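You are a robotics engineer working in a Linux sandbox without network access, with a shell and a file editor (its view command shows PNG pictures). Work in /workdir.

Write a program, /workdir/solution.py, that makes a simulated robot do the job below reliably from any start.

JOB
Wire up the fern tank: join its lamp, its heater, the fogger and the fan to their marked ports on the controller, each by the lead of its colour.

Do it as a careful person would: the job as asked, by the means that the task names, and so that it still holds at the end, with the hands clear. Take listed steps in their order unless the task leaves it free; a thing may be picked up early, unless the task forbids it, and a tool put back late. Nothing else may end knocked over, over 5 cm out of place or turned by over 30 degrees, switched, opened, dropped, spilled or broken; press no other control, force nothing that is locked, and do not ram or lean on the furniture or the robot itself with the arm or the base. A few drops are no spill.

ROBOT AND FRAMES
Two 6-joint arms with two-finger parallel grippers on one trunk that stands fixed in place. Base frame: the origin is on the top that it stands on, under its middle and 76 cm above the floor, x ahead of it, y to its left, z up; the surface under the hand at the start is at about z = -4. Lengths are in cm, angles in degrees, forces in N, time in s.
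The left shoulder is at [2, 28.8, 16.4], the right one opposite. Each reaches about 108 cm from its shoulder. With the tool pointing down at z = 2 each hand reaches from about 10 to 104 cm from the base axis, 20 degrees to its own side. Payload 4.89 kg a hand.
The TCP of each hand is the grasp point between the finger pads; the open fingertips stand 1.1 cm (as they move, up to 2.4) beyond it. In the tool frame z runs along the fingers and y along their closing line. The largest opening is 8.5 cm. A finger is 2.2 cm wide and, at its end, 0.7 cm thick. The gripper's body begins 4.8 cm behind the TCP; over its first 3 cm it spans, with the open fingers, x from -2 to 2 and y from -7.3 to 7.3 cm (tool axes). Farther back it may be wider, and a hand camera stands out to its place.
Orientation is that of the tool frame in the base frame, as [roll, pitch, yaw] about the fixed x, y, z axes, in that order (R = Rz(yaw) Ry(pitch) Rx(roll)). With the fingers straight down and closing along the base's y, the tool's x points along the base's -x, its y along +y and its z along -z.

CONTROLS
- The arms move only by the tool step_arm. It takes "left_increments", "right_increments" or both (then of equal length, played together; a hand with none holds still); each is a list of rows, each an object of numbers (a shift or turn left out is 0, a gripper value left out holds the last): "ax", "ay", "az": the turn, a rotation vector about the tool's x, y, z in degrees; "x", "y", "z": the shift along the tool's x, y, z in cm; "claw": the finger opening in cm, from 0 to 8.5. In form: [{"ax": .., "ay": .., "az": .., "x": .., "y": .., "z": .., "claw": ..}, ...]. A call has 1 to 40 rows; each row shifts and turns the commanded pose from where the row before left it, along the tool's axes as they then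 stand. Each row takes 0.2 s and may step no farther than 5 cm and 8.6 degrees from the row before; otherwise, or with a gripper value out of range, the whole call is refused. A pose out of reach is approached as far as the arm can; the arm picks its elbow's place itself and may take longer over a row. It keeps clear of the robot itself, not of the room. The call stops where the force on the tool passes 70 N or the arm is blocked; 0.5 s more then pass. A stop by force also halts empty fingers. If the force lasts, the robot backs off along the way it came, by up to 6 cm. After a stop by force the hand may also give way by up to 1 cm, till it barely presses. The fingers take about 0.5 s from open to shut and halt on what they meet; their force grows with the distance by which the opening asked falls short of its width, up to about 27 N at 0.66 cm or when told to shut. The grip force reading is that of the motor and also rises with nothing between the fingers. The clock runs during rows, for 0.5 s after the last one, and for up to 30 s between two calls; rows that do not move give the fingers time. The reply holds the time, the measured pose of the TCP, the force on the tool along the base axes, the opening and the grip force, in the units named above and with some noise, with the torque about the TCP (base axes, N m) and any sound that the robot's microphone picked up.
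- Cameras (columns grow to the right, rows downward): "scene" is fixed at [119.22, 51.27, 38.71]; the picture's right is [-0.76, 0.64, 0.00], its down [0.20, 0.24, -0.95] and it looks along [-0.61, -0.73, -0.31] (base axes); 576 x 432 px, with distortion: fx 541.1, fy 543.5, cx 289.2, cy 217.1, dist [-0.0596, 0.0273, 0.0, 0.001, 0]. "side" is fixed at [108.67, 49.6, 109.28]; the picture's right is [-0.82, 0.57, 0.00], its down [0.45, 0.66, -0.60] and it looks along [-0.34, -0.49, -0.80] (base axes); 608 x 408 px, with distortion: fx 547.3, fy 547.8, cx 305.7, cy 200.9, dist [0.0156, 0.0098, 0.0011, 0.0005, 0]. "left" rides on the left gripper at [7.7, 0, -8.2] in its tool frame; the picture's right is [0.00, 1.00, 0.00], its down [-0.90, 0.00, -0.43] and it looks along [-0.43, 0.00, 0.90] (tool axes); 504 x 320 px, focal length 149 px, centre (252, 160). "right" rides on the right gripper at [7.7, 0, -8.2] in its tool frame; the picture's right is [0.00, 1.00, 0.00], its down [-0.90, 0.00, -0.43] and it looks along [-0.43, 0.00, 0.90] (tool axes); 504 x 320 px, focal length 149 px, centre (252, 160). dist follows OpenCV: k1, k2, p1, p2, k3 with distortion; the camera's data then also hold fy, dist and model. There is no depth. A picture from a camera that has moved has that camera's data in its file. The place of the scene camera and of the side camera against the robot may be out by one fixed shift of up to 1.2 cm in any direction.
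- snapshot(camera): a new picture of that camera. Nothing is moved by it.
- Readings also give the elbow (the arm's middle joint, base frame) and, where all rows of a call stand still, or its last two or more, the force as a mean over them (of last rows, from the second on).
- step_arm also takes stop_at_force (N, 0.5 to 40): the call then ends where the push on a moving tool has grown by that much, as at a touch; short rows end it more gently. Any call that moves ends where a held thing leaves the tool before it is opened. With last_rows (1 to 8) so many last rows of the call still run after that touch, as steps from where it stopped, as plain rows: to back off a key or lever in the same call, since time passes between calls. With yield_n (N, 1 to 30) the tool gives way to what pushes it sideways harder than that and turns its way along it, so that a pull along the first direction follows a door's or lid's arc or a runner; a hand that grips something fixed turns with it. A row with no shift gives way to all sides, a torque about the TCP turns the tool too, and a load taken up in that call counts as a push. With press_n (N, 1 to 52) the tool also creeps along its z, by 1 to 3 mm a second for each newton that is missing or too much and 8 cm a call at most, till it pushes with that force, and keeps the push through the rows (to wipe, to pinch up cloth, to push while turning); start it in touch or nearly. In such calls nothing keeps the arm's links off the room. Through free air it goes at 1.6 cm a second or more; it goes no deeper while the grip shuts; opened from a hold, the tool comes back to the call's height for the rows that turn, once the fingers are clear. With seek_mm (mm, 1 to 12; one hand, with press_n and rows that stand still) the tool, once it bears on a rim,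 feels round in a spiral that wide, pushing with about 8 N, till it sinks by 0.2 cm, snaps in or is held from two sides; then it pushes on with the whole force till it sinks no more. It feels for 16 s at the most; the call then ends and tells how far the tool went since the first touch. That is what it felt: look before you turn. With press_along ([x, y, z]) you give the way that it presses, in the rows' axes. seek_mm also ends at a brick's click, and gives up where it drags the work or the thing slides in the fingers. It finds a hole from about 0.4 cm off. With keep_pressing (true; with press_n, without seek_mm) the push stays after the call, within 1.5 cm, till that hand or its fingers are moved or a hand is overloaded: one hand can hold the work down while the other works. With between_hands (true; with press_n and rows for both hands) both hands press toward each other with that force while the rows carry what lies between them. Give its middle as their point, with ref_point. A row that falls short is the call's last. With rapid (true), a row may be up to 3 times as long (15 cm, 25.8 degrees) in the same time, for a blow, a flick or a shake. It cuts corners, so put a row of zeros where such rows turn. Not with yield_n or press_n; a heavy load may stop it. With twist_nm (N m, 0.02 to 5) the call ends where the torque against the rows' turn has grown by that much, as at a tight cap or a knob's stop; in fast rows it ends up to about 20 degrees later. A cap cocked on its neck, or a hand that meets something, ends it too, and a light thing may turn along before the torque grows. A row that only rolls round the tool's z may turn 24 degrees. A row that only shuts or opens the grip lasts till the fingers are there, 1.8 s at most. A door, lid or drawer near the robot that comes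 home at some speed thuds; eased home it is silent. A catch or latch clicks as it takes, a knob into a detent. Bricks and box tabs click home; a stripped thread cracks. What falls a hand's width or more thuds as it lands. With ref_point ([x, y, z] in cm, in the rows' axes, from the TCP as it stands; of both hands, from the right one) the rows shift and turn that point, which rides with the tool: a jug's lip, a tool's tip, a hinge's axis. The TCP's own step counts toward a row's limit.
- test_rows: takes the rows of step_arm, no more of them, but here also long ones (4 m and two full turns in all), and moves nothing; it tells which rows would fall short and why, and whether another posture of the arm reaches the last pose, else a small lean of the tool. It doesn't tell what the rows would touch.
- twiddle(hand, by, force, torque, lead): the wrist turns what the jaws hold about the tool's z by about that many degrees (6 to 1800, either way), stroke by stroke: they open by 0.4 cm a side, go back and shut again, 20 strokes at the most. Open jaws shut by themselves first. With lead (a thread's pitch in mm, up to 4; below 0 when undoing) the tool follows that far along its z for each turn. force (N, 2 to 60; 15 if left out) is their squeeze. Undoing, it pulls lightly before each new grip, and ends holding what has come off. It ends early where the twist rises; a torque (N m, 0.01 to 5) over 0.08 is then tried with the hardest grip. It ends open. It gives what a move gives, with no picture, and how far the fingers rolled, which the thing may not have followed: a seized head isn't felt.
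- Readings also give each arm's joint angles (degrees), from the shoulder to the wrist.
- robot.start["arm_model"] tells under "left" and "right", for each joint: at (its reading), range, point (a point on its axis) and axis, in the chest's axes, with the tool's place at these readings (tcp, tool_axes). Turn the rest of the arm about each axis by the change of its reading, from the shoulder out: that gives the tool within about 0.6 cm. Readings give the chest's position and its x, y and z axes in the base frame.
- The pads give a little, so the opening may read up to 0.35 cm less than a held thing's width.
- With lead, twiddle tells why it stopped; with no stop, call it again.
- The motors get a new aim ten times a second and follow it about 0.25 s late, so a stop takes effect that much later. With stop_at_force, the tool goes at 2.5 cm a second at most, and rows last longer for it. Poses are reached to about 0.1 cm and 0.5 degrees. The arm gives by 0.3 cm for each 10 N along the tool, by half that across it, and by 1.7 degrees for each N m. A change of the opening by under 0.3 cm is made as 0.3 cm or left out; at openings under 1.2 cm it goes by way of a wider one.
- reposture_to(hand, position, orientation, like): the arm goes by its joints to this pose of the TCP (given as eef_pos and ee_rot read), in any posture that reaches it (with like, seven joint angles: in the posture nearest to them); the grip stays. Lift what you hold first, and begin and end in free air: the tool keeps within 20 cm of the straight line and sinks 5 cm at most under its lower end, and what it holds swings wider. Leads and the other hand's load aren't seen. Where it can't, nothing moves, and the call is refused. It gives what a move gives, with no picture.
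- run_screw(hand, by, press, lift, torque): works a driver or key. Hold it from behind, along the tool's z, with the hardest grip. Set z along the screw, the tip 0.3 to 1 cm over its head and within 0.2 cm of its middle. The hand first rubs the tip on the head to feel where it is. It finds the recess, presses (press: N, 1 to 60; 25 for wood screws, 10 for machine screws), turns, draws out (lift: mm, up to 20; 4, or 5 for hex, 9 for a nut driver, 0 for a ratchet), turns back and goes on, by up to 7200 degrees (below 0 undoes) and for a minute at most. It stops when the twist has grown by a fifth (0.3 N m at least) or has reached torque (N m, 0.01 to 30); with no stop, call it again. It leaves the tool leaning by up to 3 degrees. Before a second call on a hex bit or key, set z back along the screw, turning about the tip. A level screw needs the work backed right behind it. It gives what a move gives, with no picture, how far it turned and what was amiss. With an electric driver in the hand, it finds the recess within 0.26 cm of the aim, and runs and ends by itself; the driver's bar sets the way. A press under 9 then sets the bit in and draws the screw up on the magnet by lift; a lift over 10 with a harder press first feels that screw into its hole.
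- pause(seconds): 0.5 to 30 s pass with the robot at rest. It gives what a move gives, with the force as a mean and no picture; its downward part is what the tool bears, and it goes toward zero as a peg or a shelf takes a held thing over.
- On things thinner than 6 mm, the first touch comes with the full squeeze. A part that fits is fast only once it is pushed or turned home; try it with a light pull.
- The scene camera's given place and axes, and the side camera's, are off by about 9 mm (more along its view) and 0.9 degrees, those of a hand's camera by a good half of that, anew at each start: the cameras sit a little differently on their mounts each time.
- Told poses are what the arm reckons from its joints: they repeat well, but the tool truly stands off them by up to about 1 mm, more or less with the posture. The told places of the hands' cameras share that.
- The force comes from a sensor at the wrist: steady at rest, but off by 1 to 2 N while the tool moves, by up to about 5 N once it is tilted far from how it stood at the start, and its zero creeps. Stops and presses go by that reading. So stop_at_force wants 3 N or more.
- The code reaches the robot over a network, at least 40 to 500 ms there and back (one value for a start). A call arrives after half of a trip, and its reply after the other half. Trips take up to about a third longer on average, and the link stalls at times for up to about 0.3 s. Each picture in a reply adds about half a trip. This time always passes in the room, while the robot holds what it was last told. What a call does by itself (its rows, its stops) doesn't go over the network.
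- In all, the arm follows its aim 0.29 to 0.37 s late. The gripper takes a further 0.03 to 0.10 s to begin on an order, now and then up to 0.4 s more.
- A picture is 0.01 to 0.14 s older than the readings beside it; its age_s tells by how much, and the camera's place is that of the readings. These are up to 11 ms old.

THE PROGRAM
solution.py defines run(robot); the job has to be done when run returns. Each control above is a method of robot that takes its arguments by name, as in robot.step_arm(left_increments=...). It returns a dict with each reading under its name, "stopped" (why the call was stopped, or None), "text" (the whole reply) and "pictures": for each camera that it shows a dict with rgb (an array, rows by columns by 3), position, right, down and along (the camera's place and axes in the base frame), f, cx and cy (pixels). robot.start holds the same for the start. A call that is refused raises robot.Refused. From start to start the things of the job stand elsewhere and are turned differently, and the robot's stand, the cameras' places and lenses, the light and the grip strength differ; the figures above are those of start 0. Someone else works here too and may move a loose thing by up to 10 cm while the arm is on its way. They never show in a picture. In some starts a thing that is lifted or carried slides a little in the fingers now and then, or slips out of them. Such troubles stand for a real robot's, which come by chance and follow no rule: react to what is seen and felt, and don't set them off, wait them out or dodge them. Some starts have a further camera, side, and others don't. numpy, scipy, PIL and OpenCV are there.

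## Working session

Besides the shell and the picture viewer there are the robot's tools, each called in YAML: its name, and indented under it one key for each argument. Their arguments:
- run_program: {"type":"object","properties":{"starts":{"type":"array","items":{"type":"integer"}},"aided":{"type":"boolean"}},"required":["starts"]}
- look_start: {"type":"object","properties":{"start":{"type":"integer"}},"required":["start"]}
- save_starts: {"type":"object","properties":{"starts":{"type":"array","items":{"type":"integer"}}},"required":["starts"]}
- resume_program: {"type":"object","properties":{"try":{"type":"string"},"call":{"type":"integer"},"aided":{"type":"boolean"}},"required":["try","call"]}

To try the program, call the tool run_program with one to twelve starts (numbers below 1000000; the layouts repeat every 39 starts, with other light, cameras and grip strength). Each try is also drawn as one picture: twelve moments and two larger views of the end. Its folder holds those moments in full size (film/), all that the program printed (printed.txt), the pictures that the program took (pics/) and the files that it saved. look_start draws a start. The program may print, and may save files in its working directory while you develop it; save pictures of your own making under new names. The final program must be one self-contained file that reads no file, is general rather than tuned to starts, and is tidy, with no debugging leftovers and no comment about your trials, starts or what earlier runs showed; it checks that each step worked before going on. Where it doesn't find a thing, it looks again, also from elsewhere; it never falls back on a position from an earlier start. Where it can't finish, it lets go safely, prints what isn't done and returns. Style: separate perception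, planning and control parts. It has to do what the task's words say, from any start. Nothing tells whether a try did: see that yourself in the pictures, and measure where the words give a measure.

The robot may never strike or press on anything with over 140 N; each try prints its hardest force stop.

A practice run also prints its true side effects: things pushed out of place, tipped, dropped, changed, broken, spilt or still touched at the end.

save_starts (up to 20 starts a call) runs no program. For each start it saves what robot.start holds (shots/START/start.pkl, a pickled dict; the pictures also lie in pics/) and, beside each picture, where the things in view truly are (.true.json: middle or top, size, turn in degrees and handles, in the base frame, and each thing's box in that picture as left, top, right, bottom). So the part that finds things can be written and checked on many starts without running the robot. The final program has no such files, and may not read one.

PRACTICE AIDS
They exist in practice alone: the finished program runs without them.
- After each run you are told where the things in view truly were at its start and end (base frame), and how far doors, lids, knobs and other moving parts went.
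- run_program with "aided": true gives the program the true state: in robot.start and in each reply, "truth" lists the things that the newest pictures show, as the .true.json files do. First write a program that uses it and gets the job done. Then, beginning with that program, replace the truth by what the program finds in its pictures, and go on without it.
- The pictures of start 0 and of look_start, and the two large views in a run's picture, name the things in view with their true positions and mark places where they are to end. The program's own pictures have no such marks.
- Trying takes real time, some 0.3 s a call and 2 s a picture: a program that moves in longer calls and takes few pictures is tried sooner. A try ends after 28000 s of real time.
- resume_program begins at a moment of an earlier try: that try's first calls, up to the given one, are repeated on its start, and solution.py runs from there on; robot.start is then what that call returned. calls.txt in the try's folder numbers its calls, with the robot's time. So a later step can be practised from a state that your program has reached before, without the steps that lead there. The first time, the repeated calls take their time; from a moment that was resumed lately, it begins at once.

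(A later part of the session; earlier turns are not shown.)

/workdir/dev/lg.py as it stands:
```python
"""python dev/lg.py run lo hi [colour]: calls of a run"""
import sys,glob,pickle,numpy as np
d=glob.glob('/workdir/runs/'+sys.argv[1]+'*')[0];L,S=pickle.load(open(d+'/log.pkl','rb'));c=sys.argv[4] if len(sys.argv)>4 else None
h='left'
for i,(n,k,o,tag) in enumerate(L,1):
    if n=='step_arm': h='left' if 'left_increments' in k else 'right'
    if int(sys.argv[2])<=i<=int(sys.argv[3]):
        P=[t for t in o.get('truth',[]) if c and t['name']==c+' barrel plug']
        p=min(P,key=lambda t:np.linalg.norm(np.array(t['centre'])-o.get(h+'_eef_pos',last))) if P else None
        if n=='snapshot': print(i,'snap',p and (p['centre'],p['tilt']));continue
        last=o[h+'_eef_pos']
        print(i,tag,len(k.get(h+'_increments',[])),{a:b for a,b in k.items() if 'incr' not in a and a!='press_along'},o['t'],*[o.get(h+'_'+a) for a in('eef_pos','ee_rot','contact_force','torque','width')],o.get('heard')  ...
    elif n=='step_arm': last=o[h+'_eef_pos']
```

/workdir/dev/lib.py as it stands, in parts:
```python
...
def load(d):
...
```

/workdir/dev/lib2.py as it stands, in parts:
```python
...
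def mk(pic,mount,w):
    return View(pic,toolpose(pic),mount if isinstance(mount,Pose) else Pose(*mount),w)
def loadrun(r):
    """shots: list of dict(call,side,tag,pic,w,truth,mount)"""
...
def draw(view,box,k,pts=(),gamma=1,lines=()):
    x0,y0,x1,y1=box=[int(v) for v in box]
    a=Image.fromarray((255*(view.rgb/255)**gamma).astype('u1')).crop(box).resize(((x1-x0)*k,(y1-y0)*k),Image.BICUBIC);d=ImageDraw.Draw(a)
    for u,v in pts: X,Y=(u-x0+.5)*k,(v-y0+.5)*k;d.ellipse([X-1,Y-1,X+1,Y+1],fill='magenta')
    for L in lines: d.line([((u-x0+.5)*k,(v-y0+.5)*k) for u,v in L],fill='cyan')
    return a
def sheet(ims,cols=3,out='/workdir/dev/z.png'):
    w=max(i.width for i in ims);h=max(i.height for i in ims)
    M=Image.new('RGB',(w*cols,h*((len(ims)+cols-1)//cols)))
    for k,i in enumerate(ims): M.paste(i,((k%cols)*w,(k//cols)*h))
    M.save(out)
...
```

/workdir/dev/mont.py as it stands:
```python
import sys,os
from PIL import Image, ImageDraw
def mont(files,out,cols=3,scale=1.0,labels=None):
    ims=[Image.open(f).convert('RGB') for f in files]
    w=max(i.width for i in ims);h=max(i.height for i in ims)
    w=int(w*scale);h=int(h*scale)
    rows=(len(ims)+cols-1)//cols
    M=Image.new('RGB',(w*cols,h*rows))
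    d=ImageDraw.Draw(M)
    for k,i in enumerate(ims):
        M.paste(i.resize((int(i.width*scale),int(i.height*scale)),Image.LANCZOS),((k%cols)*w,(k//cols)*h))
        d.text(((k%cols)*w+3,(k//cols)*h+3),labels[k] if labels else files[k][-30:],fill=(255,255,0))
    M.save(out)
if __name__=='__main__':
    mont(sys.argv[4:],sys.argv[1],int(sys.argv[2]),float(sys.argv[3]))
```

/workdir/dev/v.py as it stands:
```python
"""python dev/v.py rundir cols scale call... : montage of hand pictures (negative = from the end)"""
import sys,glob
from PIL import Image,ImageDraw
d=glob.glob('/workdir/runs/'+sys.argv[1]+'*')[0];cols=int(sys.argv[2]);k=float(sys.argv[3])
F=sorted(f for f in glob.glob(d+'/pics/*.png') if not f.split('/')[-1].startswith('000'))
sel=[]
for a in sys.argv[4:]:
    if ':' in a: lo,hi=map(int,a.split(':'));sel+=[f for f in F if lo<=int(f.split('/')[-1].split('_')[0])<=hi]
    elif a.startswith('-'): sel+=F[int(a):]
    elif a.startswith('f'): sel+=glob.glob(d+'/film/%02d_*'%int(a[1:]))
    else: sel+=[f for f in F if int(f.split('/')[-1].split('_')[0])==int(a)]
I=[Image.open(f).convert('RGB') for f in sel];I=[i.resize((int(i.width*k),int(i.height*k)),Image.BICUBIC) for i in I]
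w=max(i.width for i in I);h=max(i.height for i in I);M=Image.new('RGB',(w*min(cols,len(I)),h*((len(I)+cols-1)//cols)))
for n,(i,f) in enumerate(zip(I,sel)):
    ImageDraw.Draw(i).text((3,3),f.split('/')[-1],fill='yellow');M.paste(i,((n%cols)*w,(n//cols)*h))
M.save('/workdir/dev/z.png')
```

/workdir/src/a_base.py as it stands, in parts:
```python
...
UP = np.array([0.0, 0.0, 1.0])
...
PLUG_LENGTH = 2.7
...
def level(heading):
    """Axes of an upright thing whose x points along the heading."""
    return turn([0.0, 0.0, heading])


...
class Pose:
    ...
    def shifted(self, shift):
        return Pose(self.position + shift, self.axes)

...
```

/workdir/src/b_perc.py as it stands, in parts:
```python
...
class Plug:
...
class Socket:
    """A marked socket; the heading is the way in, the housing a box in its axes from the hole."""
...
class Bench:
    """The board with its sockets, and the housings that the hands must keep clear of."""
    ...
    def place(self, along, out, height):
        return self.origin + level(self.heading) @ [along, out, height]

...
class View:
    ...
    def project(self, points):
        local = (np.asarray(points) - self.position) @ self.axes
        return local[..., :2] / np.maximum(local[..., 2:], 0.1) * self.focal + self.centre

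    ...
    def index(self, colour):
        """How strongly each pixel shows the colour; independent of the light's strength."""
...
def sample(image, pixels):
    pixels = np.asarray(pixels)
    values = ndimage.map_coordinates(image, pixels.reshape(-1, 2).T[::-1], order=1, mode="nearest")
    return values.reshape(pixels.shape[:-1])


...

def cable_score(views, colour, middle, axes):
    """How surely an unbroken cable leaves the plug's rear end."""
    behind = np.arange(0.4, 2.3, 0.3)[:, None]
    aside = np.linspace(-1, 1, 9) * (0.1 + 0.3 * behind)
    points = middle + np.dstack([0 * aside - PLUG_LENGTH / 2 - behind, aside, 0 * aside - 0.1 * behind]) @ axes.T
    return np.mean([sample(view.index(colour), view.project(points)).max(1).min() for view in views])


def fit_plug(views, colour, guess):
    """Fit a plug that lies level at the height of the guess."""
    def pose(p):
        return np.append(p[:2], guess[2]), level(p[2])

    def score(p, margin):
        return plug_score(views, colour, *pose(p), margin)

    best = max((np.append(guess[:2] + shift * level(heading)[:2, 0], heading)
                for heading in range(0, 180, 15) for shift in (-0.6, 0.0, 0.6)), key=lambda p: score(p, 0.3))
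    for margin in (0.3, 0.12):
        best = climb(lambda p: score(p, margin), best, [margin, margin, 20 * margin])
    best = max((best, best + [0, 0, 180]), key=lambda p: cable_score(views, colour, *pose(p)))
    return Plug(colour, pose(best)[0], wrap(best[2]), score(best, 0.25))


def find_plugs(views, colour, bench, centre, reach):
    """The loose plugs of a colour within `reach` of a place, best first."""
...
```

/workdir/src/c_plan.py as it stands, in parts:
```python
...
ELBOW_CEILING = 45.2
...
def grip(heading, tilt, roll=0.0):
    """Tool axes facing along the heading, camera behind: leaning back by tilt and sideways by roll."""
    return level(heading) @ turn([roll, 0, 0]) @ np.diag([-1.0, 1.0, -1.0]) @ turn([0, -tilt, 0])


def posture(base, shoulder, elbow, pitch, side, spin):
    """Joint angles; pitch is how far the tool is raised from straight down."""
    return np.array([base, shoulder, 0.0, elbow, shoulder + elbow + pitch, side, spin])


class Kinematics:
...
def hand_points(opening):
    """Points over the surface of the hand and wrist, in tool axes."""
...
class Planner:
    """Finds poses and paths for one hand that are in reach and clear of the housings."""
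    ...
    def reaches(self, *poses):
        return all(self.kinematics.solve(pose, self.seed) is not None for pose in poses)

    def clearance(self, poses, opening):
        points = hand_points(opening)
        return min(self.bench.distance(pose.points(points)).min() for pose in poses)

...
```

run_program:
  starts: [1,15]
  aided: true

```text
start 1: the program ran to its end; ended at 189 s after 124 calls; force stops 0; side effects: none; picture: runs/020_start1/film.png
truly, at the start (base frame, cm): blue lead middle [67.4, -18.3, -2.7]; blue barrel plug middle [93.5, -19.1, -2.3], turned 78.0 degrees; blue barrel plug middle [41.3, -17.5, -2.3], turned -80.0 degrees; yellow lead middle [71.5, -15.0, -2.7]; yellow barrel plug middle [97.6, -15.8, -2.3], turned 82.0 degrees; yellow barrel plug middle [45.4, -14.2, -2.3], turned -80.0 degrees; green lead middle [67.6, -11.4, -2.7]; green barrel plug middle [93.7, -12.3, -2.3], turned 86.0 degrees; green barrel plug middle [41.5, -10.7, -2.3], turned -83.0 degrees; red lead middle [71.7, -8.2, -2.7]; red barrel plug middle [97.8, -9.0, -2.3], turned 84.0 degrees; red barrel plug middle [45.7, -7.4, -2.3], turned -77.0 degrees; airing fan middle [36.6, -26.5, 3.9], turned 178.0 degrees; fogger middle [49.1, -26.9, 6.0], turned 178.0 degrees; climate set board middle [69.4, -19.5, -1.2], turned 178.0 degrees
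truly, at the end (base frame, cm): blue lead middle [65.1, -12.8, -2.0]; blue barrel plug middle [79.6, -21.5, 0.5], turned 53.0 degrees; blue barrel plug middle [41.7, -17.5, -2.3], turned 80.0 degrees; yellow lead middle [71.6, -14.7, -2.7]; yellow barrel plug middle [97.6, -15.8, -2.3], turned -88.0 degrees; yellow barrel plug middle [45.4, -14.2, -2.3], turned 75.0 degrees; green lead middle [60.8, -7.7, -2.1]; green barrel plug middle [70.6, -21.2, 0.4], turned 179.0 degrees; green barrel plug middle [38.7, -11.0, -2.3], turned 148.0 degrees; red lead middle [76.2, -9.7, -2.5]; red barrel plug middle [94.3, -21.9, -0.5], turned -12.0 degrees; red barrel plug middle [50.8, -6.4, -2.3], turned 40.0 degrees; fern tank middle [99.6, -28.6, 6.5], turned 178.0 degrees; controller middle [77.1, -27.9, 0.5], turned 178.0 degrees; climate set board middle [69.4, -19.6, -1.2], turned 178.0 degrees; yellow t-shirt middle [93.0, -46.0, -0.8], its own corners (two of the hem, then the upper outer ends) [[92.5, -38.1, -3.9], [93.3, -45.3, -3.9], [83.1, -50.9, -3.9], [100.6, -40.5, -3.9]], the middle of its top edge [90.7, -54.3, -3.5], 20% lying open
sighted left [ 7.72  0.39 -7.52] [-0.85  0.08  0.  ] ports [-0.01 -0.04 -0.11]
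sighted right [ 7.87 -0.23 -7.48] [-0.11 -0.55  0.22] ports [ 0.03  0.02 -0.02]
84s #48 found green [16.07 11.24] -0 sc 0.87 (array([-0.05, -0.04,  0.05]), 90)
   held [0.18 0.   2.3 ] w 1.31 (array([-0.04,  0.03,  0.06]), 90, 90)
   in controller's fan port [ 1.47 -0.03  0.01] (array([-1.28, -0.09, -0.01]), 90)
116s #71 found blue [16.1   4.38] -0 sc 0.88 (array([-0.03,  0.01,  0.05]), 90)
   held [0.45 0.   2.7 ] w 1.36 (array([0.02, 0.11, 0.01]), 91, 88)
   in controller's fogger port [ 1.63 -0.03  0.23] (array([-1.34,  0.01,  0.14]), 87)
151s #98 found red [20.09 14.66] 0 sc 0.76 (array([-0.08, -0.01,  0.05]), 90)
   held [ 0.22 -0.    2.3 ] w 1.31 (array([ 0.02, -0.01,  0.07]), 91, 89)
   in heater [ 1.59 -0.14 -0.01] (array([-1.36, -0.05, -0.09]), 93)
183s #121 found yellow [20.13  7.76] 3 sc 0.67 (array([-0.08,  0.09,  0.05]), 90)
lamp: no way to grasp the yellow plug where it lies
solution.py", line 858, in run
    Job(robot).wire()
    ~~~~~~~~~~~~~~~^^
  File "solution.py", line 741, in wire
    self.connect(self.right, socket, (10, 18))
    ~~~~~~~~~~~~^^^^^^^^^^^^^^^^^^^^^^^^^^^^^^
  File "solution.py", line 793, in connect
    held = self.pick(hand, plug)
  File "solution.py", line 881, in g
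    try: r=f(self,*a,**k)
           ~^^^^^^^^^^^^^
  File "solution.py", line 812, in pick
    pose, above, opening = hand.planner.grasp(plug)
                           ~~~~~~~~~~~~~~~~~~^^^^^^
  File "solution.py", line 596, in grasp
    raise Trouble(f"no way to grasp the {plug.colour} plug where it lies")
<run_path>.Trouble: no way to grasp the yellow plug where it lies

end 188.4 s 124 calls

start 15: the program ran to its end; ended at 206 s after 120 calls; force stops 0; side effects: none; picture: runs/020_start15/film.png
truly, at the start (base frame, cm): blue lead middle [61.4, -17.0, -2.7]; blue barrel plug middle [87.5, -18.3, -2.3], turned 77.0 degrees; blue barrel plug middle [35.4, -15.7, -2.3], turned -82.0 degrees; yellow lead middle [65.6, -13.8, -2.7]; yellow barrel plug middle [91.6, -15.1, -2.3], turned 81.0 degrees; yellow barrel plug middle [39.5, -12.5, -2.3], turned -81.0 degrees; green lead middle [61.7, -10.2, -2.7]; green barrel plug middle [87.8, -11.5, -2.3], turned 85.0 degrees; green barrel plug middle [35.7, -8.9, -2.3], turned -84.0 degrees; red lead middle [65.9, -7.0, -2.7]; red barrel plug middle [92.0, -8.4, -2.3], turned 83.0 degrees; red barrel plug middle [39.9, -5.7, -2.3], turned -78.0 degrees; fogger middle [43.0, -25.3, 6.0], turned 177.0 degrees; airing fan middle [30.5, -24.7, 3.9], turned 177.0 degrees; climate set board middle [63.3, -18.3, -1.2], turned 177.0 degrees; controller middle [70.9, -26.7, 0.5], turned 177.0 degrees
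truly, at the end (base frame, cm): blue lead middle [59.2, -11.9, -2.0]; blue barrel plug middle [73.5, -20.4, 0.5], turned 135.0 degrees; blue barrel plug middle [35.7, -15.9, -2.3], turned 87.0 degrees; yellow lead middle [65.6, -13.8, -2.7]; yellow barrel plug middle [91.6, -15.2, -2.3], turned -88.0 degrees; yellow barrel plug middle [39.5, -12.5, -2.3], turned 84.0 degrees; green lead middle [55.1, -8.5, -1.9]; green barrel plug middle [64.5, -20.0, 0.4], turned 176.0 degrees; green barrel plug middle [32.6, -7.9, -2.3], turned 73.0 degrees; red lead middle [71.8, -7.7, -2.4]; red barrel plug middle [88.2, -21.2, -0.4], turned 0.0 degrees; red barrel plug middle [46.5, -5.2, -2.3], turned 10.0 degrees; fern tank middle [93.4, -27.9, 6.5], turned 177.0 degrees; controller middle [70.9, -26.8, 0.5], turned 177.0 degrees; climate set board middle [63.3, -18.3, -1.2], turned 177.0 degrees; yellow t-shirt middle [88.0, -46.0, -0.8], its own corners (two of the hem, then the upper outer ends) [[87.5, -38.1, -3.9], [88.3, -45.3, -3.9], [78.1, -50.9, -3.9], [95.6, -40.5, -3.9]], the middle of its top edge [85.7, -54.3, -3.5], 20% lying open
sighted left [ 7.68 -0.47 -8.55] [-0.07  0.13  0.48] ports [-0.1   0.06  0.01]
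sighted right [ 7.03  0.01 -7.01] [ 0.57 -0.06 -0.91] ports [ 0.01 -0.05  0.03]
92s #48 found green [16.16 11.27] 2 sc 0.86 (array([-0.07,  0.15,  0.05]), 90)
   held [0.24 0.   2.29] w 1.29 (array([-0.08, -0.01, -0.01]), 90, 90)
   in controller's fan port [ 1.48  0.   -0.07] (array([-1.39, -0.01, -0.01]), 90)
129s #71 found blue [16.22  4.41] 0 sc 0.89 (array([-0.01,  0.19,  0.05]), 90)
   held [0.4  0.   2.62] w 1.31 (array([-0.06, -0.01,  0.04]), 89, 86)
   in controller's fogger port [1.39 0.05 0.09] (array([-1.51,  0.01,  0.1 ]), 87)
164s #94 found red [20.06 14.76] 1 sc 0.75 (array([0.03, 0.01, 0.05]), 90)
   held [ 0.26 -0.    2.32] w 1.31 (array([-0.11, -0.  , -0.06]), 90, 90)
   in heater [ 1.46 -0.01  0.  ] (array([-1.42, -0.07, -0.03]), 90)
200s #117 found yellow [20.16  7.89] 2 sc 0.70 (array([-0.05,  0.06,  0.05]), 90)
lamp: no way to grasp the yellow plug where it lies
solution.py", line 858, in run
    Job(robot).wire()
    ~~~~~~~~~~~~~~~^^
  File "solution.py", line 741, in wire
    self.connect(self.right, socket, (10, 18))
    ~~~~~~~~~~~~^^^^^^^^^^^^^^^^^^^^^^^^^^^^^^
  File "solution.py", line 793, in connect
    held = self.pick(hand, plug)
  File "solution.py", line 881, in g
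    try: r=f(self,*a,**k)
           ~^^^^^^^^^^^^^
  File "solution.py", line 812, in pick
    pose, above, opening = hand.planner.grasp(plug)
                           ~~~~~~~~~~~~~~~~~~^^^^^^
  File "solution.py", line 596, in grasp
    raise Trouble(f"no way to grasp the {plug.colour} plug where it lies")
<run_path>.Trouble: no way to grasp the yellow plug where it lies

end 205.8 s 120 calls
```

```bash
cd /workdir; cat >> dev/lib2.py <<'E'
def setup(n,side='right',T=None):
    """planner from truth for start n"""
    st=pickle.load(open(f'/workdir/shots/{n}/start.pkl','rb'))
    J=json.load(open(glob.glob(f'/workdir/shots/{n}/pics/*scene.true.json')[0]))['things'];b=[t for t in J if t['name']=='climate set board'][0]
    yaw=b['yaw']%360-180;P=lambda a,z:np.append((np.array(b['centre'])+level(yaw)@[a,-3,0])[:2],z)
    lab={c:[Socket(c,P(8+a,.4),-90),Socket(c,P(*d),-90)] for c,a,d in(('yellow',6.75,(25,13)),('red',-2.25,(25,-.4)),('blue',2.25,(-20,0)),('green',-6.75,(-32.5,0)))}
    B=Bench(lab);K=Kinematics(st['arm_model'][side],np.array(st['chest position']),ELBOW_CEILING if side=='right' else np.inf)
    return Planner(K,B,posture(24,56,48,0,90,114) if side=='right' else np.array([20,45,0,70,115,80,-60.])),B
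E
cat > dev/t.py <<'E'
exec(open('/workdir/dev/lib2.py').read())
P,B=setup(1)
plug=Plug('yellow',B.place(20.1,7.7,-2.35),B.heading+2,1)
for skew in (0,-8,8):
  for roll in (0,5,-5,10,-10):
    axes=grip(plug.heading+skew,30,roll);pose=Pose(plug.middle-axes@[0.2,0,2.3],axes);ab=pose.shifted(4.5*UP)
    print(skew,roll,P.clearance([pose,ab],2.8).round(2),P.reaches(pose),P.reaches(ab))
print(np.abs(hand_points(2.8)[:,1]).max())
E
python dev/t.py
```

```text
0 0 1.11 True True
0 5 0.46 True True
0 -5 1.79 True True
0 10 -0.22 True True
0 -10 2.51 True True
-8 0 1.69 True True
-8 5 0.96 True True
-8 -5 2.46 True True
-8 10 0.29 True True
-8 -10 3.28 True True
8 0 0.45 True True
8 5 -0.17 True True
8 -5 1.11 True True
8 10 -0.73 True True
8 -10 1.82 True True
6.4
```

```bash
cd /workdir; cat > dev/t.py <<'E'
exec(open('/workdir/dev/lib2.py').read())
ims=[]
for r,n in(('020_start1',1),('020_start15',15)):
    S,T=loadrun(r);P,B=setup(n);e=S[-1];v=mk(e['pic'],e['mount'],e['w'])
    F=find_plugs([v],'yellow',B,B.place(20,8,0),4);print(F)
    u=v.project(B.place(20,7.7,-2.35));ims.append(draw(v,[u[0]-80,u[1]-90,u[0]+80,u[1]+50],4))
sheet(ims,2)
E
python dev/t.py
```

```text
[Plug(colour='yellow', middle=array([ 91.8 , -15.26,  -2.35]), heading=np.float64(179.24786670539942), score=np.float32(0.76090443))]
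[Plug(colour='yellow', middle=array([ 91.8 , -15.26,  -2.35]), heading=np.float64(179.31485285455398), score=np.float32(0.76215047))]
```

View /workdir/dev/z.png

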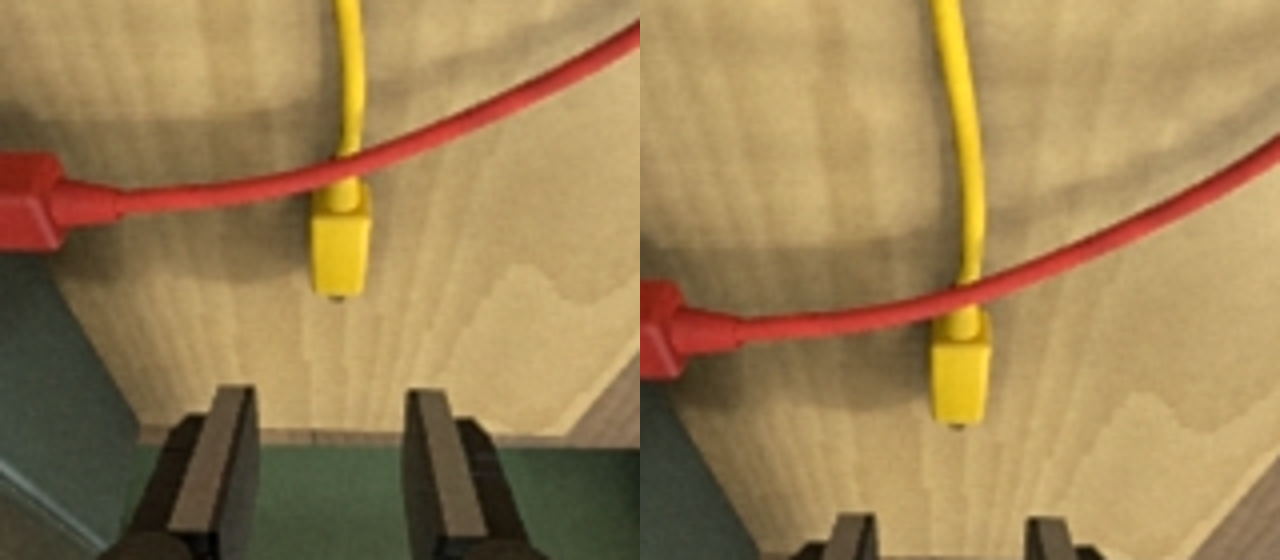

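```bash
cd /workdir; python - <<'E'
p='/workdir/src/b_perc.py';s=open(p).read()
i=s.index('def cable_score');j=s.index('def fit_plug')
s=s[:i]+'''def cable_score(views, colour, middle, axes):
    """How surely a cable leaves the plug's rear end."""
    behind = np.arange(0.6, 4.0, 0.3)[:, None]
    aside = np.linspace(-1, 1, 15) * (0.1 + 0.35 * behind)
    points = middle + np.dstack([0 * aside - PLUG_LENGTH / 2 - behind, aside, 0 * aside - 0.1 * behind]) @ axes.T
    return np.mean([np.clip(sample(view.index(colour), view.project(points)).max(1), 0.2, 0.6) for view in views])


'''+s[j:]
open(p,'w').write(s)
E
python dev/t.py; dev/mk
```

```text
[Plug(colour='yellow', middle=array([ 91.8 , -15.26,  -2.35]), heading=np.float64(-0.7521332946005828), score=np.float32(0.76090443))]
[Plug(colour='yellow', middle=array([ 91.8 , -15.26,  -2.35]), heading=np.float64(-0.6851471454460238), score=np.float32(0.76215047))]
```

run_program:
  starts: [1,15]
  aided: true

```text
start 1: the program ran to its end; ended at 212 s after 140 calls; force stops 0; side effects: none; picture: runs/021_start1/film.png
truly, at the start (base frame, cm): blue lead middle [67.4, -18.3, -2.7]; blue barrel plug middle [93.5, -19.1, -2.3], turned 78.0 degrees; blue barrel plug middle [41.3, -17.5, -2.3], turned -80.0 degrees; yellow lead middle [71.5, -15.0, -2.7]; yellow barrel plug middle [97.6, -15.8, -2.3], turned 82.0 degrees; yellow barrel plug middle [45.4, -14.2, -2.3], turned -80.0 degrees; green lead middle [67.6, -11.4, -2.7]; green barrel plug middle [93.7, -12.3, -2.3], turned 86.0 degrees; green barrel plug middle [41.5, -10.7, -2.3], turned -83.0 degrees; red lead middle [71.7, -8.2, -2.7]; red barrel plug middle [97.8, -9.0, -2.3], turned 84.0 degrees; red barrel plug middle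 [45.7, -7.4, -2.3], turned -77.0 degrees; airing fan middle [36.6, -26.5, 3.9], turned 178.0 degrees; fogger middle [49.1, -26.9, 6.0], turned 178.0 degrees; climate set board middle [69.4, -19.5, -1.2], turned 178.0 degrees
truly, at the end (base frame, cm): blue lead middle [64.9, -12.6, -2.1]; blue barrel plug middle [79.6, -21.5, 0.4], turned 9.0 degrees; blue barrel plug middle [41.6, -17.6, -2.3], turned 52.0 degrees; yellow lead middle [81.3, -10.9, 2.0]; yellow barrel plug middle [94.3, -21.9, 13.4], turned 0.0 degrees; yellow barrel plug middle [57.9, -12.3, -2.3], turned 67.0 degrees; green lead middle [60.8, -7.8, -2.1]; green barrel plug middle [70.6, -21.2, 0.4], turned 177.0 degrees; green barrel plug middle [38.5, -11.0, -2.3], turned -169.0 degrees; red lead middle [76.1, -10.0, -2.2]; red barrel plug middle [94.3, -21.9, -0.4], turned -2.0 degrees; red barrel plug middle [50.7, -6.4, -2.3], turned 34.0 degrees; fern tank middle [99.6, -28.5, 6.5], turned 178.0 degrees; controller middle [77.1, -27.9, 0.5], turned 178.0 degrees; climate set board middle [69.4, -19.6, -1.2], turned 178.0 degrees; yellow t-shirt middle [93.0, -46.0, -0.8], its own corners (two of the hem, then the upper outer ends) [[92.5, -38.1, -3.9], [93.3, -45.3, -3.9], [83.1, -50.9, -3.9], [100.6, -40.5, -3.9]], the middle of its top edge [90.7, -54.3, -3.5], 20% lying open
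sighted left [ 7.73  0.38 -7.48] [-0.95  0.13 -0.01] ports [-0.01 -0.   -0.09]
sighted right [ 7.89 -0.25 -7.5 ] [-0.04 -0.6   0.1 ] ports [ 0.01  0.05 -0.03]
84s #48 found green [16.12 11.2 ] -0 sc 0.88 (array([-0.04, -0.09,  0.05]), 90)
   held [0.25 0.   2.37] w 1.31 (array([ 0.05,  0.  , -0.05]), 89, 90)
   in controller's fan port [1.46 0.01 0.05] (array([-1.28, -0.04,  0.02]), 89)
115s #71 found blue [16.12  4.34] 0 sc 0.88 (array([ 0.  , -0.04,  0.05]), 90)
   held [0.57 0.   2.73] w 1.41 (array([0.13, 0.12, 0.  ]), 90, 89)
   in controller's fogger port [ 1.56 -0.1   0.09] (array([-1.31, -0.03,  0.04]), 89)
151s #98 found red [20.09 14.62] 0 sc 0.76 (array([-0.05, -0.07,  0.05]), 90)
   held [0.29 0.   2.33] w 1.28 (array([0.  , 0.01, 0.01]), 90, 90)
   in heater [ 1.68 -0.14 -0.02] (array([-1.28, -0.03, -0.  ]), 90)
183s #121 found yellow [20.09  7.76] 2 sc 0.66 (array([ 0.01, -0.01,  0.05]), 90)
   held [ 0.23 -0.    2.3 ] w 1.31 (array([ 0.  , -0.01,  0.04]), 91, 89)
   in lamp [ 1.74 -0.12  0.27] (array([-1.35, -0.04,  0.01]), 89)
(spy)
         ~~~~^^^^^
  File "solution.py", line 858, in run
    Job(robot).wire()
    ~~~~~~~~~~~~~~~^^
  File "solution.py", line 742, in wire
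    self.park_right()
    ~~~~~~~~~~~~~~~^^
  File "solution.py", line 785, in park_right
    hand.travel(hand.planner.reachable(self.bench.place(17, 18, 20), self.bench.heading - 90, 30))
                ~~~~~~~~~~~~~~~~~~~~~~^^^^^^^^^^^^^^^^^^^^^^^^^^^^^^^^^^^^^^^^^^^^^^^^^^^^^^^^^^^
  File "solution.py", line 580, in reachable
    roll = self.least_roll(lambda roll: [Pose(position, grip(heading, tilt, roll))])
  File "solution.py", line 577, in least_roll
    raise Trouble("a place is out of reach")
<run_path>.Trouble: a place is out of reach

end 211.7 s 140 calls

start 15: the program ran to its end; ended at 331 s after 190 calls; force stops 0; side effects: none; picture: runs/021_start15/film.png
truly, at the start (base frame, cm): blue lead middle [61.4, -17.0, -2.7]; blue barrel plug middle [87.5, -18.3, -2.3], turned 77.0 degrees; blue barrel plug middle [35.4, -15.7, -2.3], turned -82.0 degrees; yellow lead middle [65.6, -13.8, -2.7]; yellow barrel plug middle [91.6, -15.1, -2.3], turned 81.0 degrees; yellow barrel plug middle [39.5, -12.5, -2.3], turned -81.0 degrees; green lead middle [61.7, -10.2, -2.7]; green barrel plug middle [87.8, -11.5, -2.3], turned 85.0 degrees; green barrel plug middle [35.7, -8.9, -2.3], turned -84.0 degrees; red lead middle [65.9, -7.0, -2.7]; red barrel plug middle [92.0, -8.4, -2.3], turned 83.0 degrees; red barrel plug middle [39.9, -5.7, -2.3], turned -78.0 degrees; fogger middle [43.0, -25.3, 6.0], turned 177.0 degrees; airing fan middle [30.5, -24.7, 3.9], turned 177.0 degrees; climate set board middle [63.3, -18.3, -1.2], turned 177.0 degrees; controller middle [70.9, -26.7, 0.5], turned 177.0 degrees
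truly, at the end (base frame, cm): blue lead middle [75.2, -14.4, -0.4]; blue barrel plug middle [73.5, -20.5, 0.4], turned -159.0 degrees; blue barrel plug middle [67.5, -15.0, -0.3], turned -128.0 degrees; yellow lead middle [81.2, -9.5, 2.7]; yellow barrel plug middle [88.2, -21.1, 13.4], turned -4.0 degrees; yellow barrel plug middle [78.0, -20.7, 0.4], turned 23.0 degrees; green lead middle [61.8, -7.2, -2.2]; green barrel plug middle [64.6, -20.0, 0.4], turned 177.0 degrees; green barrel plug middle [40.9, -8.6, -2.3], turned 84.0 degrees; red lead middle [76.9, -7.8, -0.9]; red barrel plug middle [88.2, -21.1, -0.4], turned -4.0 degrees; red barrel plug middle [69.0, -20.3, 0.4], turned -8.0 degrees; fogger middle [43.0, -25.3, 6.0], turned 177.0 degrees; airing fan middle [30.5, -24.7, 3.9], turned 177.0 degrees; fern tank middle [93.4, -27.8, 6.5], turned 177.0 degrees; dial middle [120.0, -41.0, 16.8], turned to 0.0 degrees (shut 0.0, open 355.0)
truly, parts that move: dial turns from 0 (shut) to 355 (open) degrees: 0 at the start, 0 to 0 on the way, 0 at the end
sighted left [ 7.69 -0.45 -8.57] [-0.05  0.07  0.46] ports [-0.09  0.05  0.01]
sighted right [ 7.02  0.   -7.  ] [ 0.61 -0.03 -0.97] ports [ 0.01 -0.08  0.02]
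91s #48 found green [16.18 11.29] 2 sc 0.86 (array([-0.06,  0.15,  0.05]), 90)
   held [0.19 0.   2.29] w 1.31 (array([-0.07, -0.02,  0.03]), 90, 90)
   in controller's fan port [ 1.4  -0.05  0.02] (array([-1.44, -0.  ,  0.01]), 90)
128s #71 found blue [16.24  4.44] 1 sc 0.89 (array([-0.01,  0.19,  0.05]), 90)
   held [0.44 0.   2.64] w 1.36 (array([-0.22,  0.06, -0.  ]), 90, 86)
   in controller's fogger port [ 1.35 -0.04  0.11] (array([-1.59,  0.02,  0.14]), 87)
163s #94 found red [20.11 14.76] 1 sc 0.75 (array([0.01, 0.02, 0.05]), 90)
   held [0.23 0.   2.37] w 1.31 (array([-0.17,  0.02, -0.01]), 90, 91)
   in heater [ 1.49 -0.1   0.07] (array([-1.49, -0.08,  0.  ]), 89)
200s #117 found yellow [20.17  7.9 ] 1 sc 0.69 (array([-0.04,  0.08,  0.05]), 90)
   held [0.24 0.   2.38] w 1.31 (array([-0.12, -0.03,  0.04]), 90, 90)
   in lamp [ 1.72 -0.04  0.22] (array([-1.63, -0.06, -0.01]), 90)
253s #144 found yellow [-19.04  10.28] -166 sc 0.68 (array([-0.05,  0.07,  0.05]), 90)
   held [0.2  0.   2.72] w 1.31 (array([ 0.72, -0.05,  0.06]), 90, 90)
   in controller's lamp port [ 0.94  0.01 -0.02] (array([-1.38,  0.15, -0.04]), 91)
294s #167 found red [-25.92  15.42] -167 sc 0.68 (array([-0.12,  0.02,  0.05]), 90)
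   held [ 0.19 -0.    2.31] w 1.29 (array([-0.18, -0.05,  0.03]), 91, 90)
   in controller's heater port [1.46 0.06 0.02] (array([-1.38,  0.11, -0.01]), 90)
fogger: no loose blue plug is in sight
Traceback (most recent call last):
  File "solution.py", line 908, in run
    try: _run(spy)
         ~~~~^^^^^
  File "solution.py", line 858, in run
    Job(robot).wire()
    ~~~~~~~~~~~~~~~^^
  File "solution.py", line 745, in wire
    self.connect(self.left, socket, (-24, -34))
    ~~~~~~~~~~~~^^^^^^^^^^^^^^^^^^^^^^^^^^^^^^^
  File "solution.py", line 792, in connect
    plug = self.find(hand, socket.colour, stations)
  File "solution.py", line 881, in g
    try: r=f(self,*a,**k)
           ~^^^^^^^^^^^^^
  File "solution.py", line 807, in find
    raise Trouble(f"no loose {colour} plug is in sight")
<run_path>.Trouble: no loose blue plug is in sight

end 330.7 s 190 calls
```

```bash
cd /workdir; python dev/v.py 021_start15 3 1 f6 f7 f8 f9 f10 f11; cp dev/z.png dev/z2.png; python dev/v.py 021_start15 4 .8 -16; python dev/lg.py 021_start15 144 165 yellow | cut -c1-200
```

```text
144 snap ([52.7, -10.6, -2.3], 90)
145 pick 14 {} 257.0 [53.52, -10.37, 4.26] [180.0, 29.8, 10.8] [-0.7, 0.5, -1.1] [-0.07, -0.03, 0.07] 2.05    ([52.7, -10.6, -2.3], 90)
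146 pick 1 {} 258.3 [53.52, -10.39, 4.23] [180.0, 29.8, 10.8] [-0.5, 0.5, -1.4] [-0.08, 0.01, 0.07] 2.83    ([52.7, -10.6, -2.3], 90)
147 snap ([52.7, -10.6, -2.3], 90)
148 pick 5 {} 260.6 [53.43, -10.35, 0.65] [-179.9, 30.4, 14.3] [0.3, 0.0, -0.8] [-0.01, 0.07, 0.03] 2.83    ([52.7, -10.6, -2.3], 90)
149 pick 6 {'stop_at_force': 5} 262.8 [53.4, -10.34, -0.26] [-179.9, 29.9, 14.2] [-0.4, 0.3, -1.0] [-0.05, -0.02, 0.06] 2.83    ([52.7, -10.6, -2.3], 90)
150 snap ([52.7, -10.6, -2.3], 90)
151 pick 1 {} 268.3 [53.6, -10.23, 0.11] [180.0, 30.0, 13.8] [1.1, 3.9, 10.0] [-0.04, 0.08, 0.0] 1.31    ([51.8, -10.6, -2.3], 90)
152 pick 5 {} 270.2 [53.16, -10.39, 3.9] [-180.0, 29.9, 13.9] [0.0, 0.3, -1.3] [-0.06, 0.05, 0.03] 1.31    ([51.3, -10.8, 1.5], 90)
153 snap ([51.3, -10.8, 1.5], 90)
154 insert 13 {} 274.2 [74.14, -15.47, 6.44] [179.7, 30.4, 86.5] [-2.9, 0.3, 0.7] [0.02, -0.3, 0.19] 1.31    ([74.0, -17.3, 4.0], 91)
155 snap ([74.0, -17.3, 4.0], 91)
156 insert 7 {} 276.8 [82.43, -16.09, 6.36] [179.8, 29.9, 86.6] [-2.4, 0.0, 1.1] [0.06, -0.29, 0.2] 1.31    ([82.3, -17.9, 3.9], 90)
157 snap ([82.3, -17.9, 3.9], 90)
158 insert 9 {} 280.0 [78.14, -18.04, 3.04] [-179.7, 29.6, 87.0] [-0.5, 1.8, 1.7] [0.02, -0.3, 0.22] 1.29    ([78.0, -19.8, 0.5], 88)
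159 snap ([78.0, -19.8, 0.5], 88)
160 insert 20 {'stop_at_force': 28} 283.5 [78.09, -18.98, 3.02] [-179.9, 29.0, 86.9] [2.2, 0.4, 0.1] [0.04, -0.37, 0.34] 1.29 snap  stopped in row 12 (left hand): the force on the tool changed by as m
161 insert 1 {} 285.3 [78.08, -18.98, 3.02] [-179.9, 29.1, 86.9] [-2.0, 0.5, 0.9] [0.01, -0.26, 0.17] 2.37    ([78.0, -20.7, 0.3], 92)
162 insert 5 {} 287.1 [78.03, -17.08, 6.32] [-179.8, 30.4, 86.5] [-1.8, -0.2, 1.0] [0.09, -0.22, 0.14] 2.37    ([78.0, -20.7, 0.4], 91)
163 snap ([78.0, -20.7, 0.4], 91)
164 find 13 {} 291.2 [47.58, -11.38, 7.95] [179.8, 12.4, 86.5] [-0.6, -0.7, 0.8] [0.14, -0.1, 0.01] 2.37    ([78.0, -20.7, 0.4], 91)
165 snap ([78.0, -20.7, 0.4], 91)
```

View /workdir/dev/z2.png

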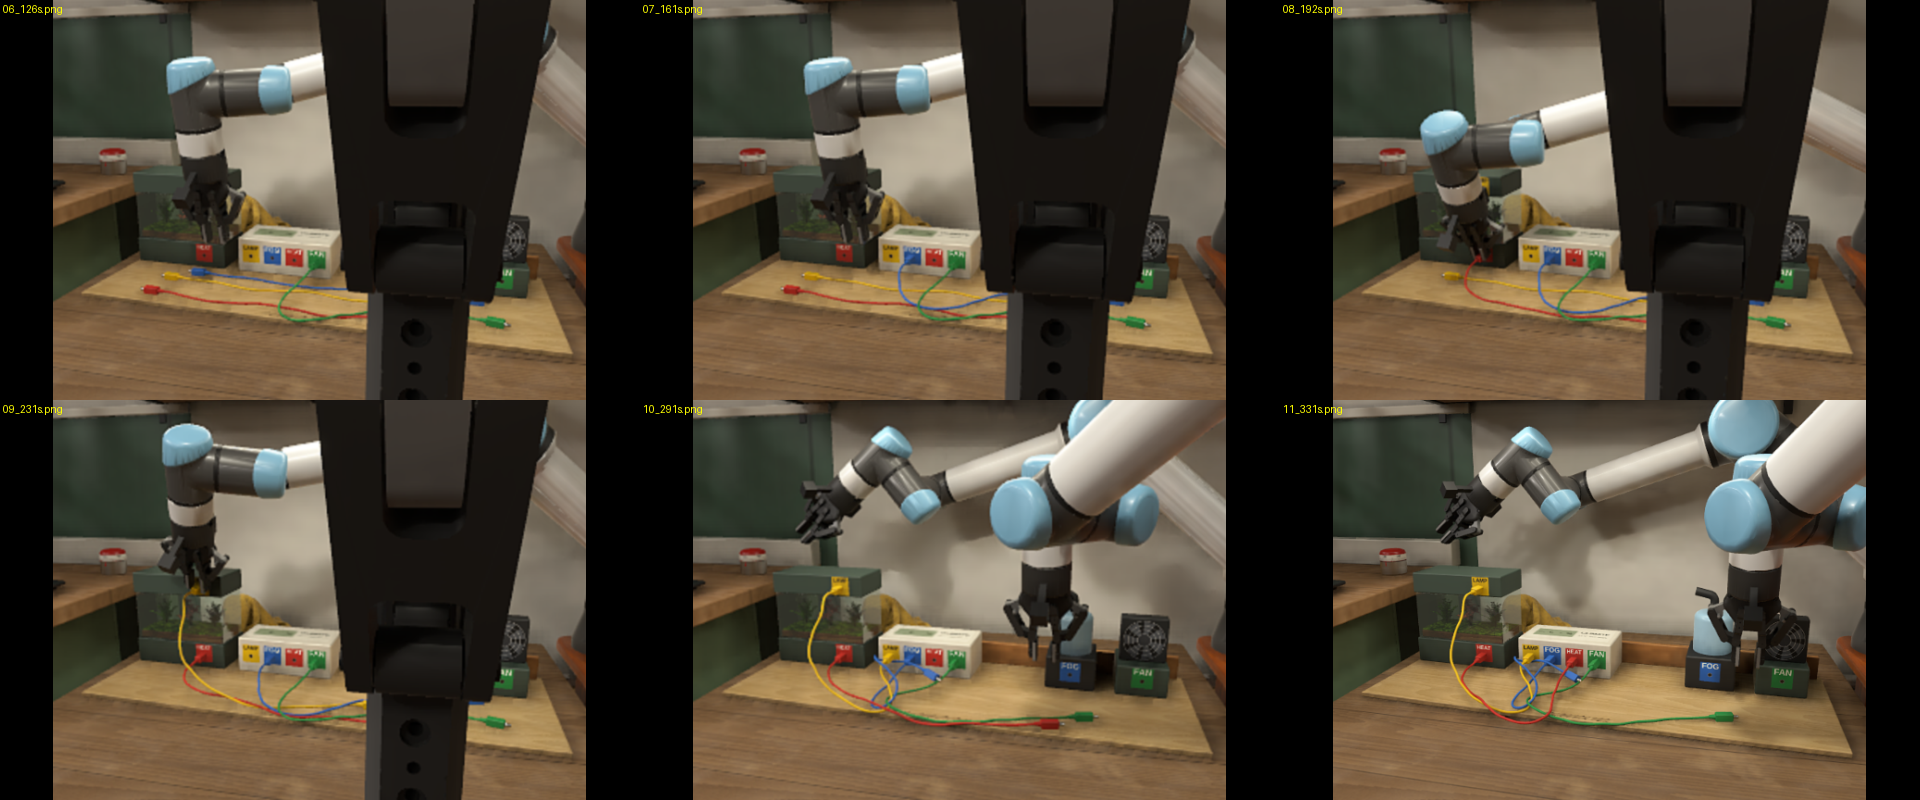

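View /workdir/dev/z.png

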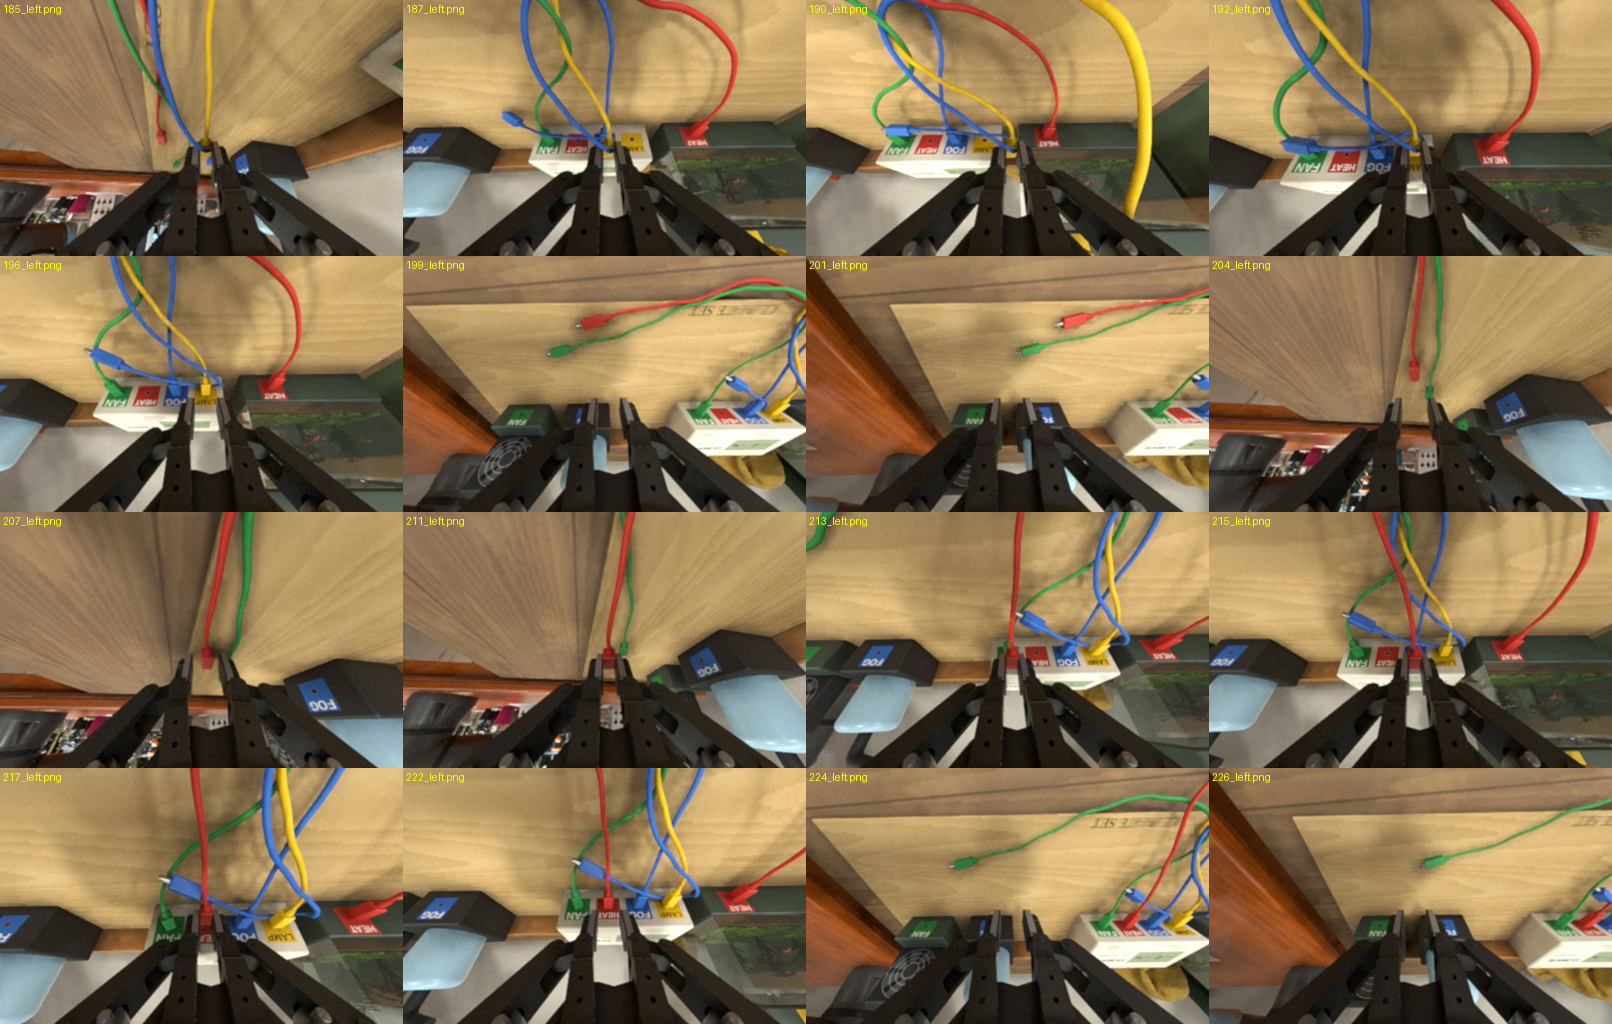

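```bash
cd /workdir; ls shots/*/pics/*side.png | head -30 | tr '\n' ' '; python dev/mont.py dev/z.png 3 1 $(ls shots/*/pics/*side.png | head -4) shots/2/pics/000_left.png shots/3/pics/000_left.png; python - <<'E'
import json,glob
N={}
for f in glob.glob('/workdir/shots/*/pics/*.true.json'):
    for t in json.load(open(f))['things']:
        if 'plug' in t['name'] or 'lead' in t['name']: continue
        N.setdefault(t['name'],[]).append(t.get('centre') or t.get('top'))
import numpy as np
for k,v in N.items():
    v=np.array([x for x in v if x]);print(k,len(v),v.min(0),v.max(0))
E
```

```text
shots/0/pics/000_side.png shots/1/pics/000_side.png shots/10/pics/000_side.png shots/11/pics/000_side.png shots/12/pics/000_side.png shots/13/pics/000_side.png shots/14/pics/000_side.png shots/15/pics/000_side.png shots/16/pics/000_side.png shots/17/pics/000_side.png shots/18/pics/000_side.png shots/19/pics/000_side.png shots/2/pics/000_side.png shots/21/pics/000_side.png shots/22/pics/000_side.png shots/23/pics/000_side.png shots/24/pics/000_side.png shots/25/pics/000_side.png shots/26/pics/000_side.png shots/27/pics/000_side.png shots/28/pics/000_side.png shots/29/pics/000_side.png shots/3/pics/000_side.png shots/30/pics/000_side.png shots/31/pics/000_side.png shots/32/pics/000_side.png shots/33/pics/000_side.png shots/34/pics/000_side.png shots/35/pics/000_side.png shots/36/pics/000_side.png fogger 152 [ 42.8 -32.4   6. ] [ 49.5 -24.6   6. ]
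airing fan 152 [ 30.3 -32.7   3.9] [ 36.9 -24.1   3.9]
climate set board 148 [ 62.9 -23.9  -1.2] [ 69.8 -17.3  -1.2]
controller 124 [ 70.8 -31.7   0.5] [ 77.4 -25.6   0.5]
plant guide card 4 [-12.1 -23.3   6.8] [-12.1 -23.3   6.8]
```

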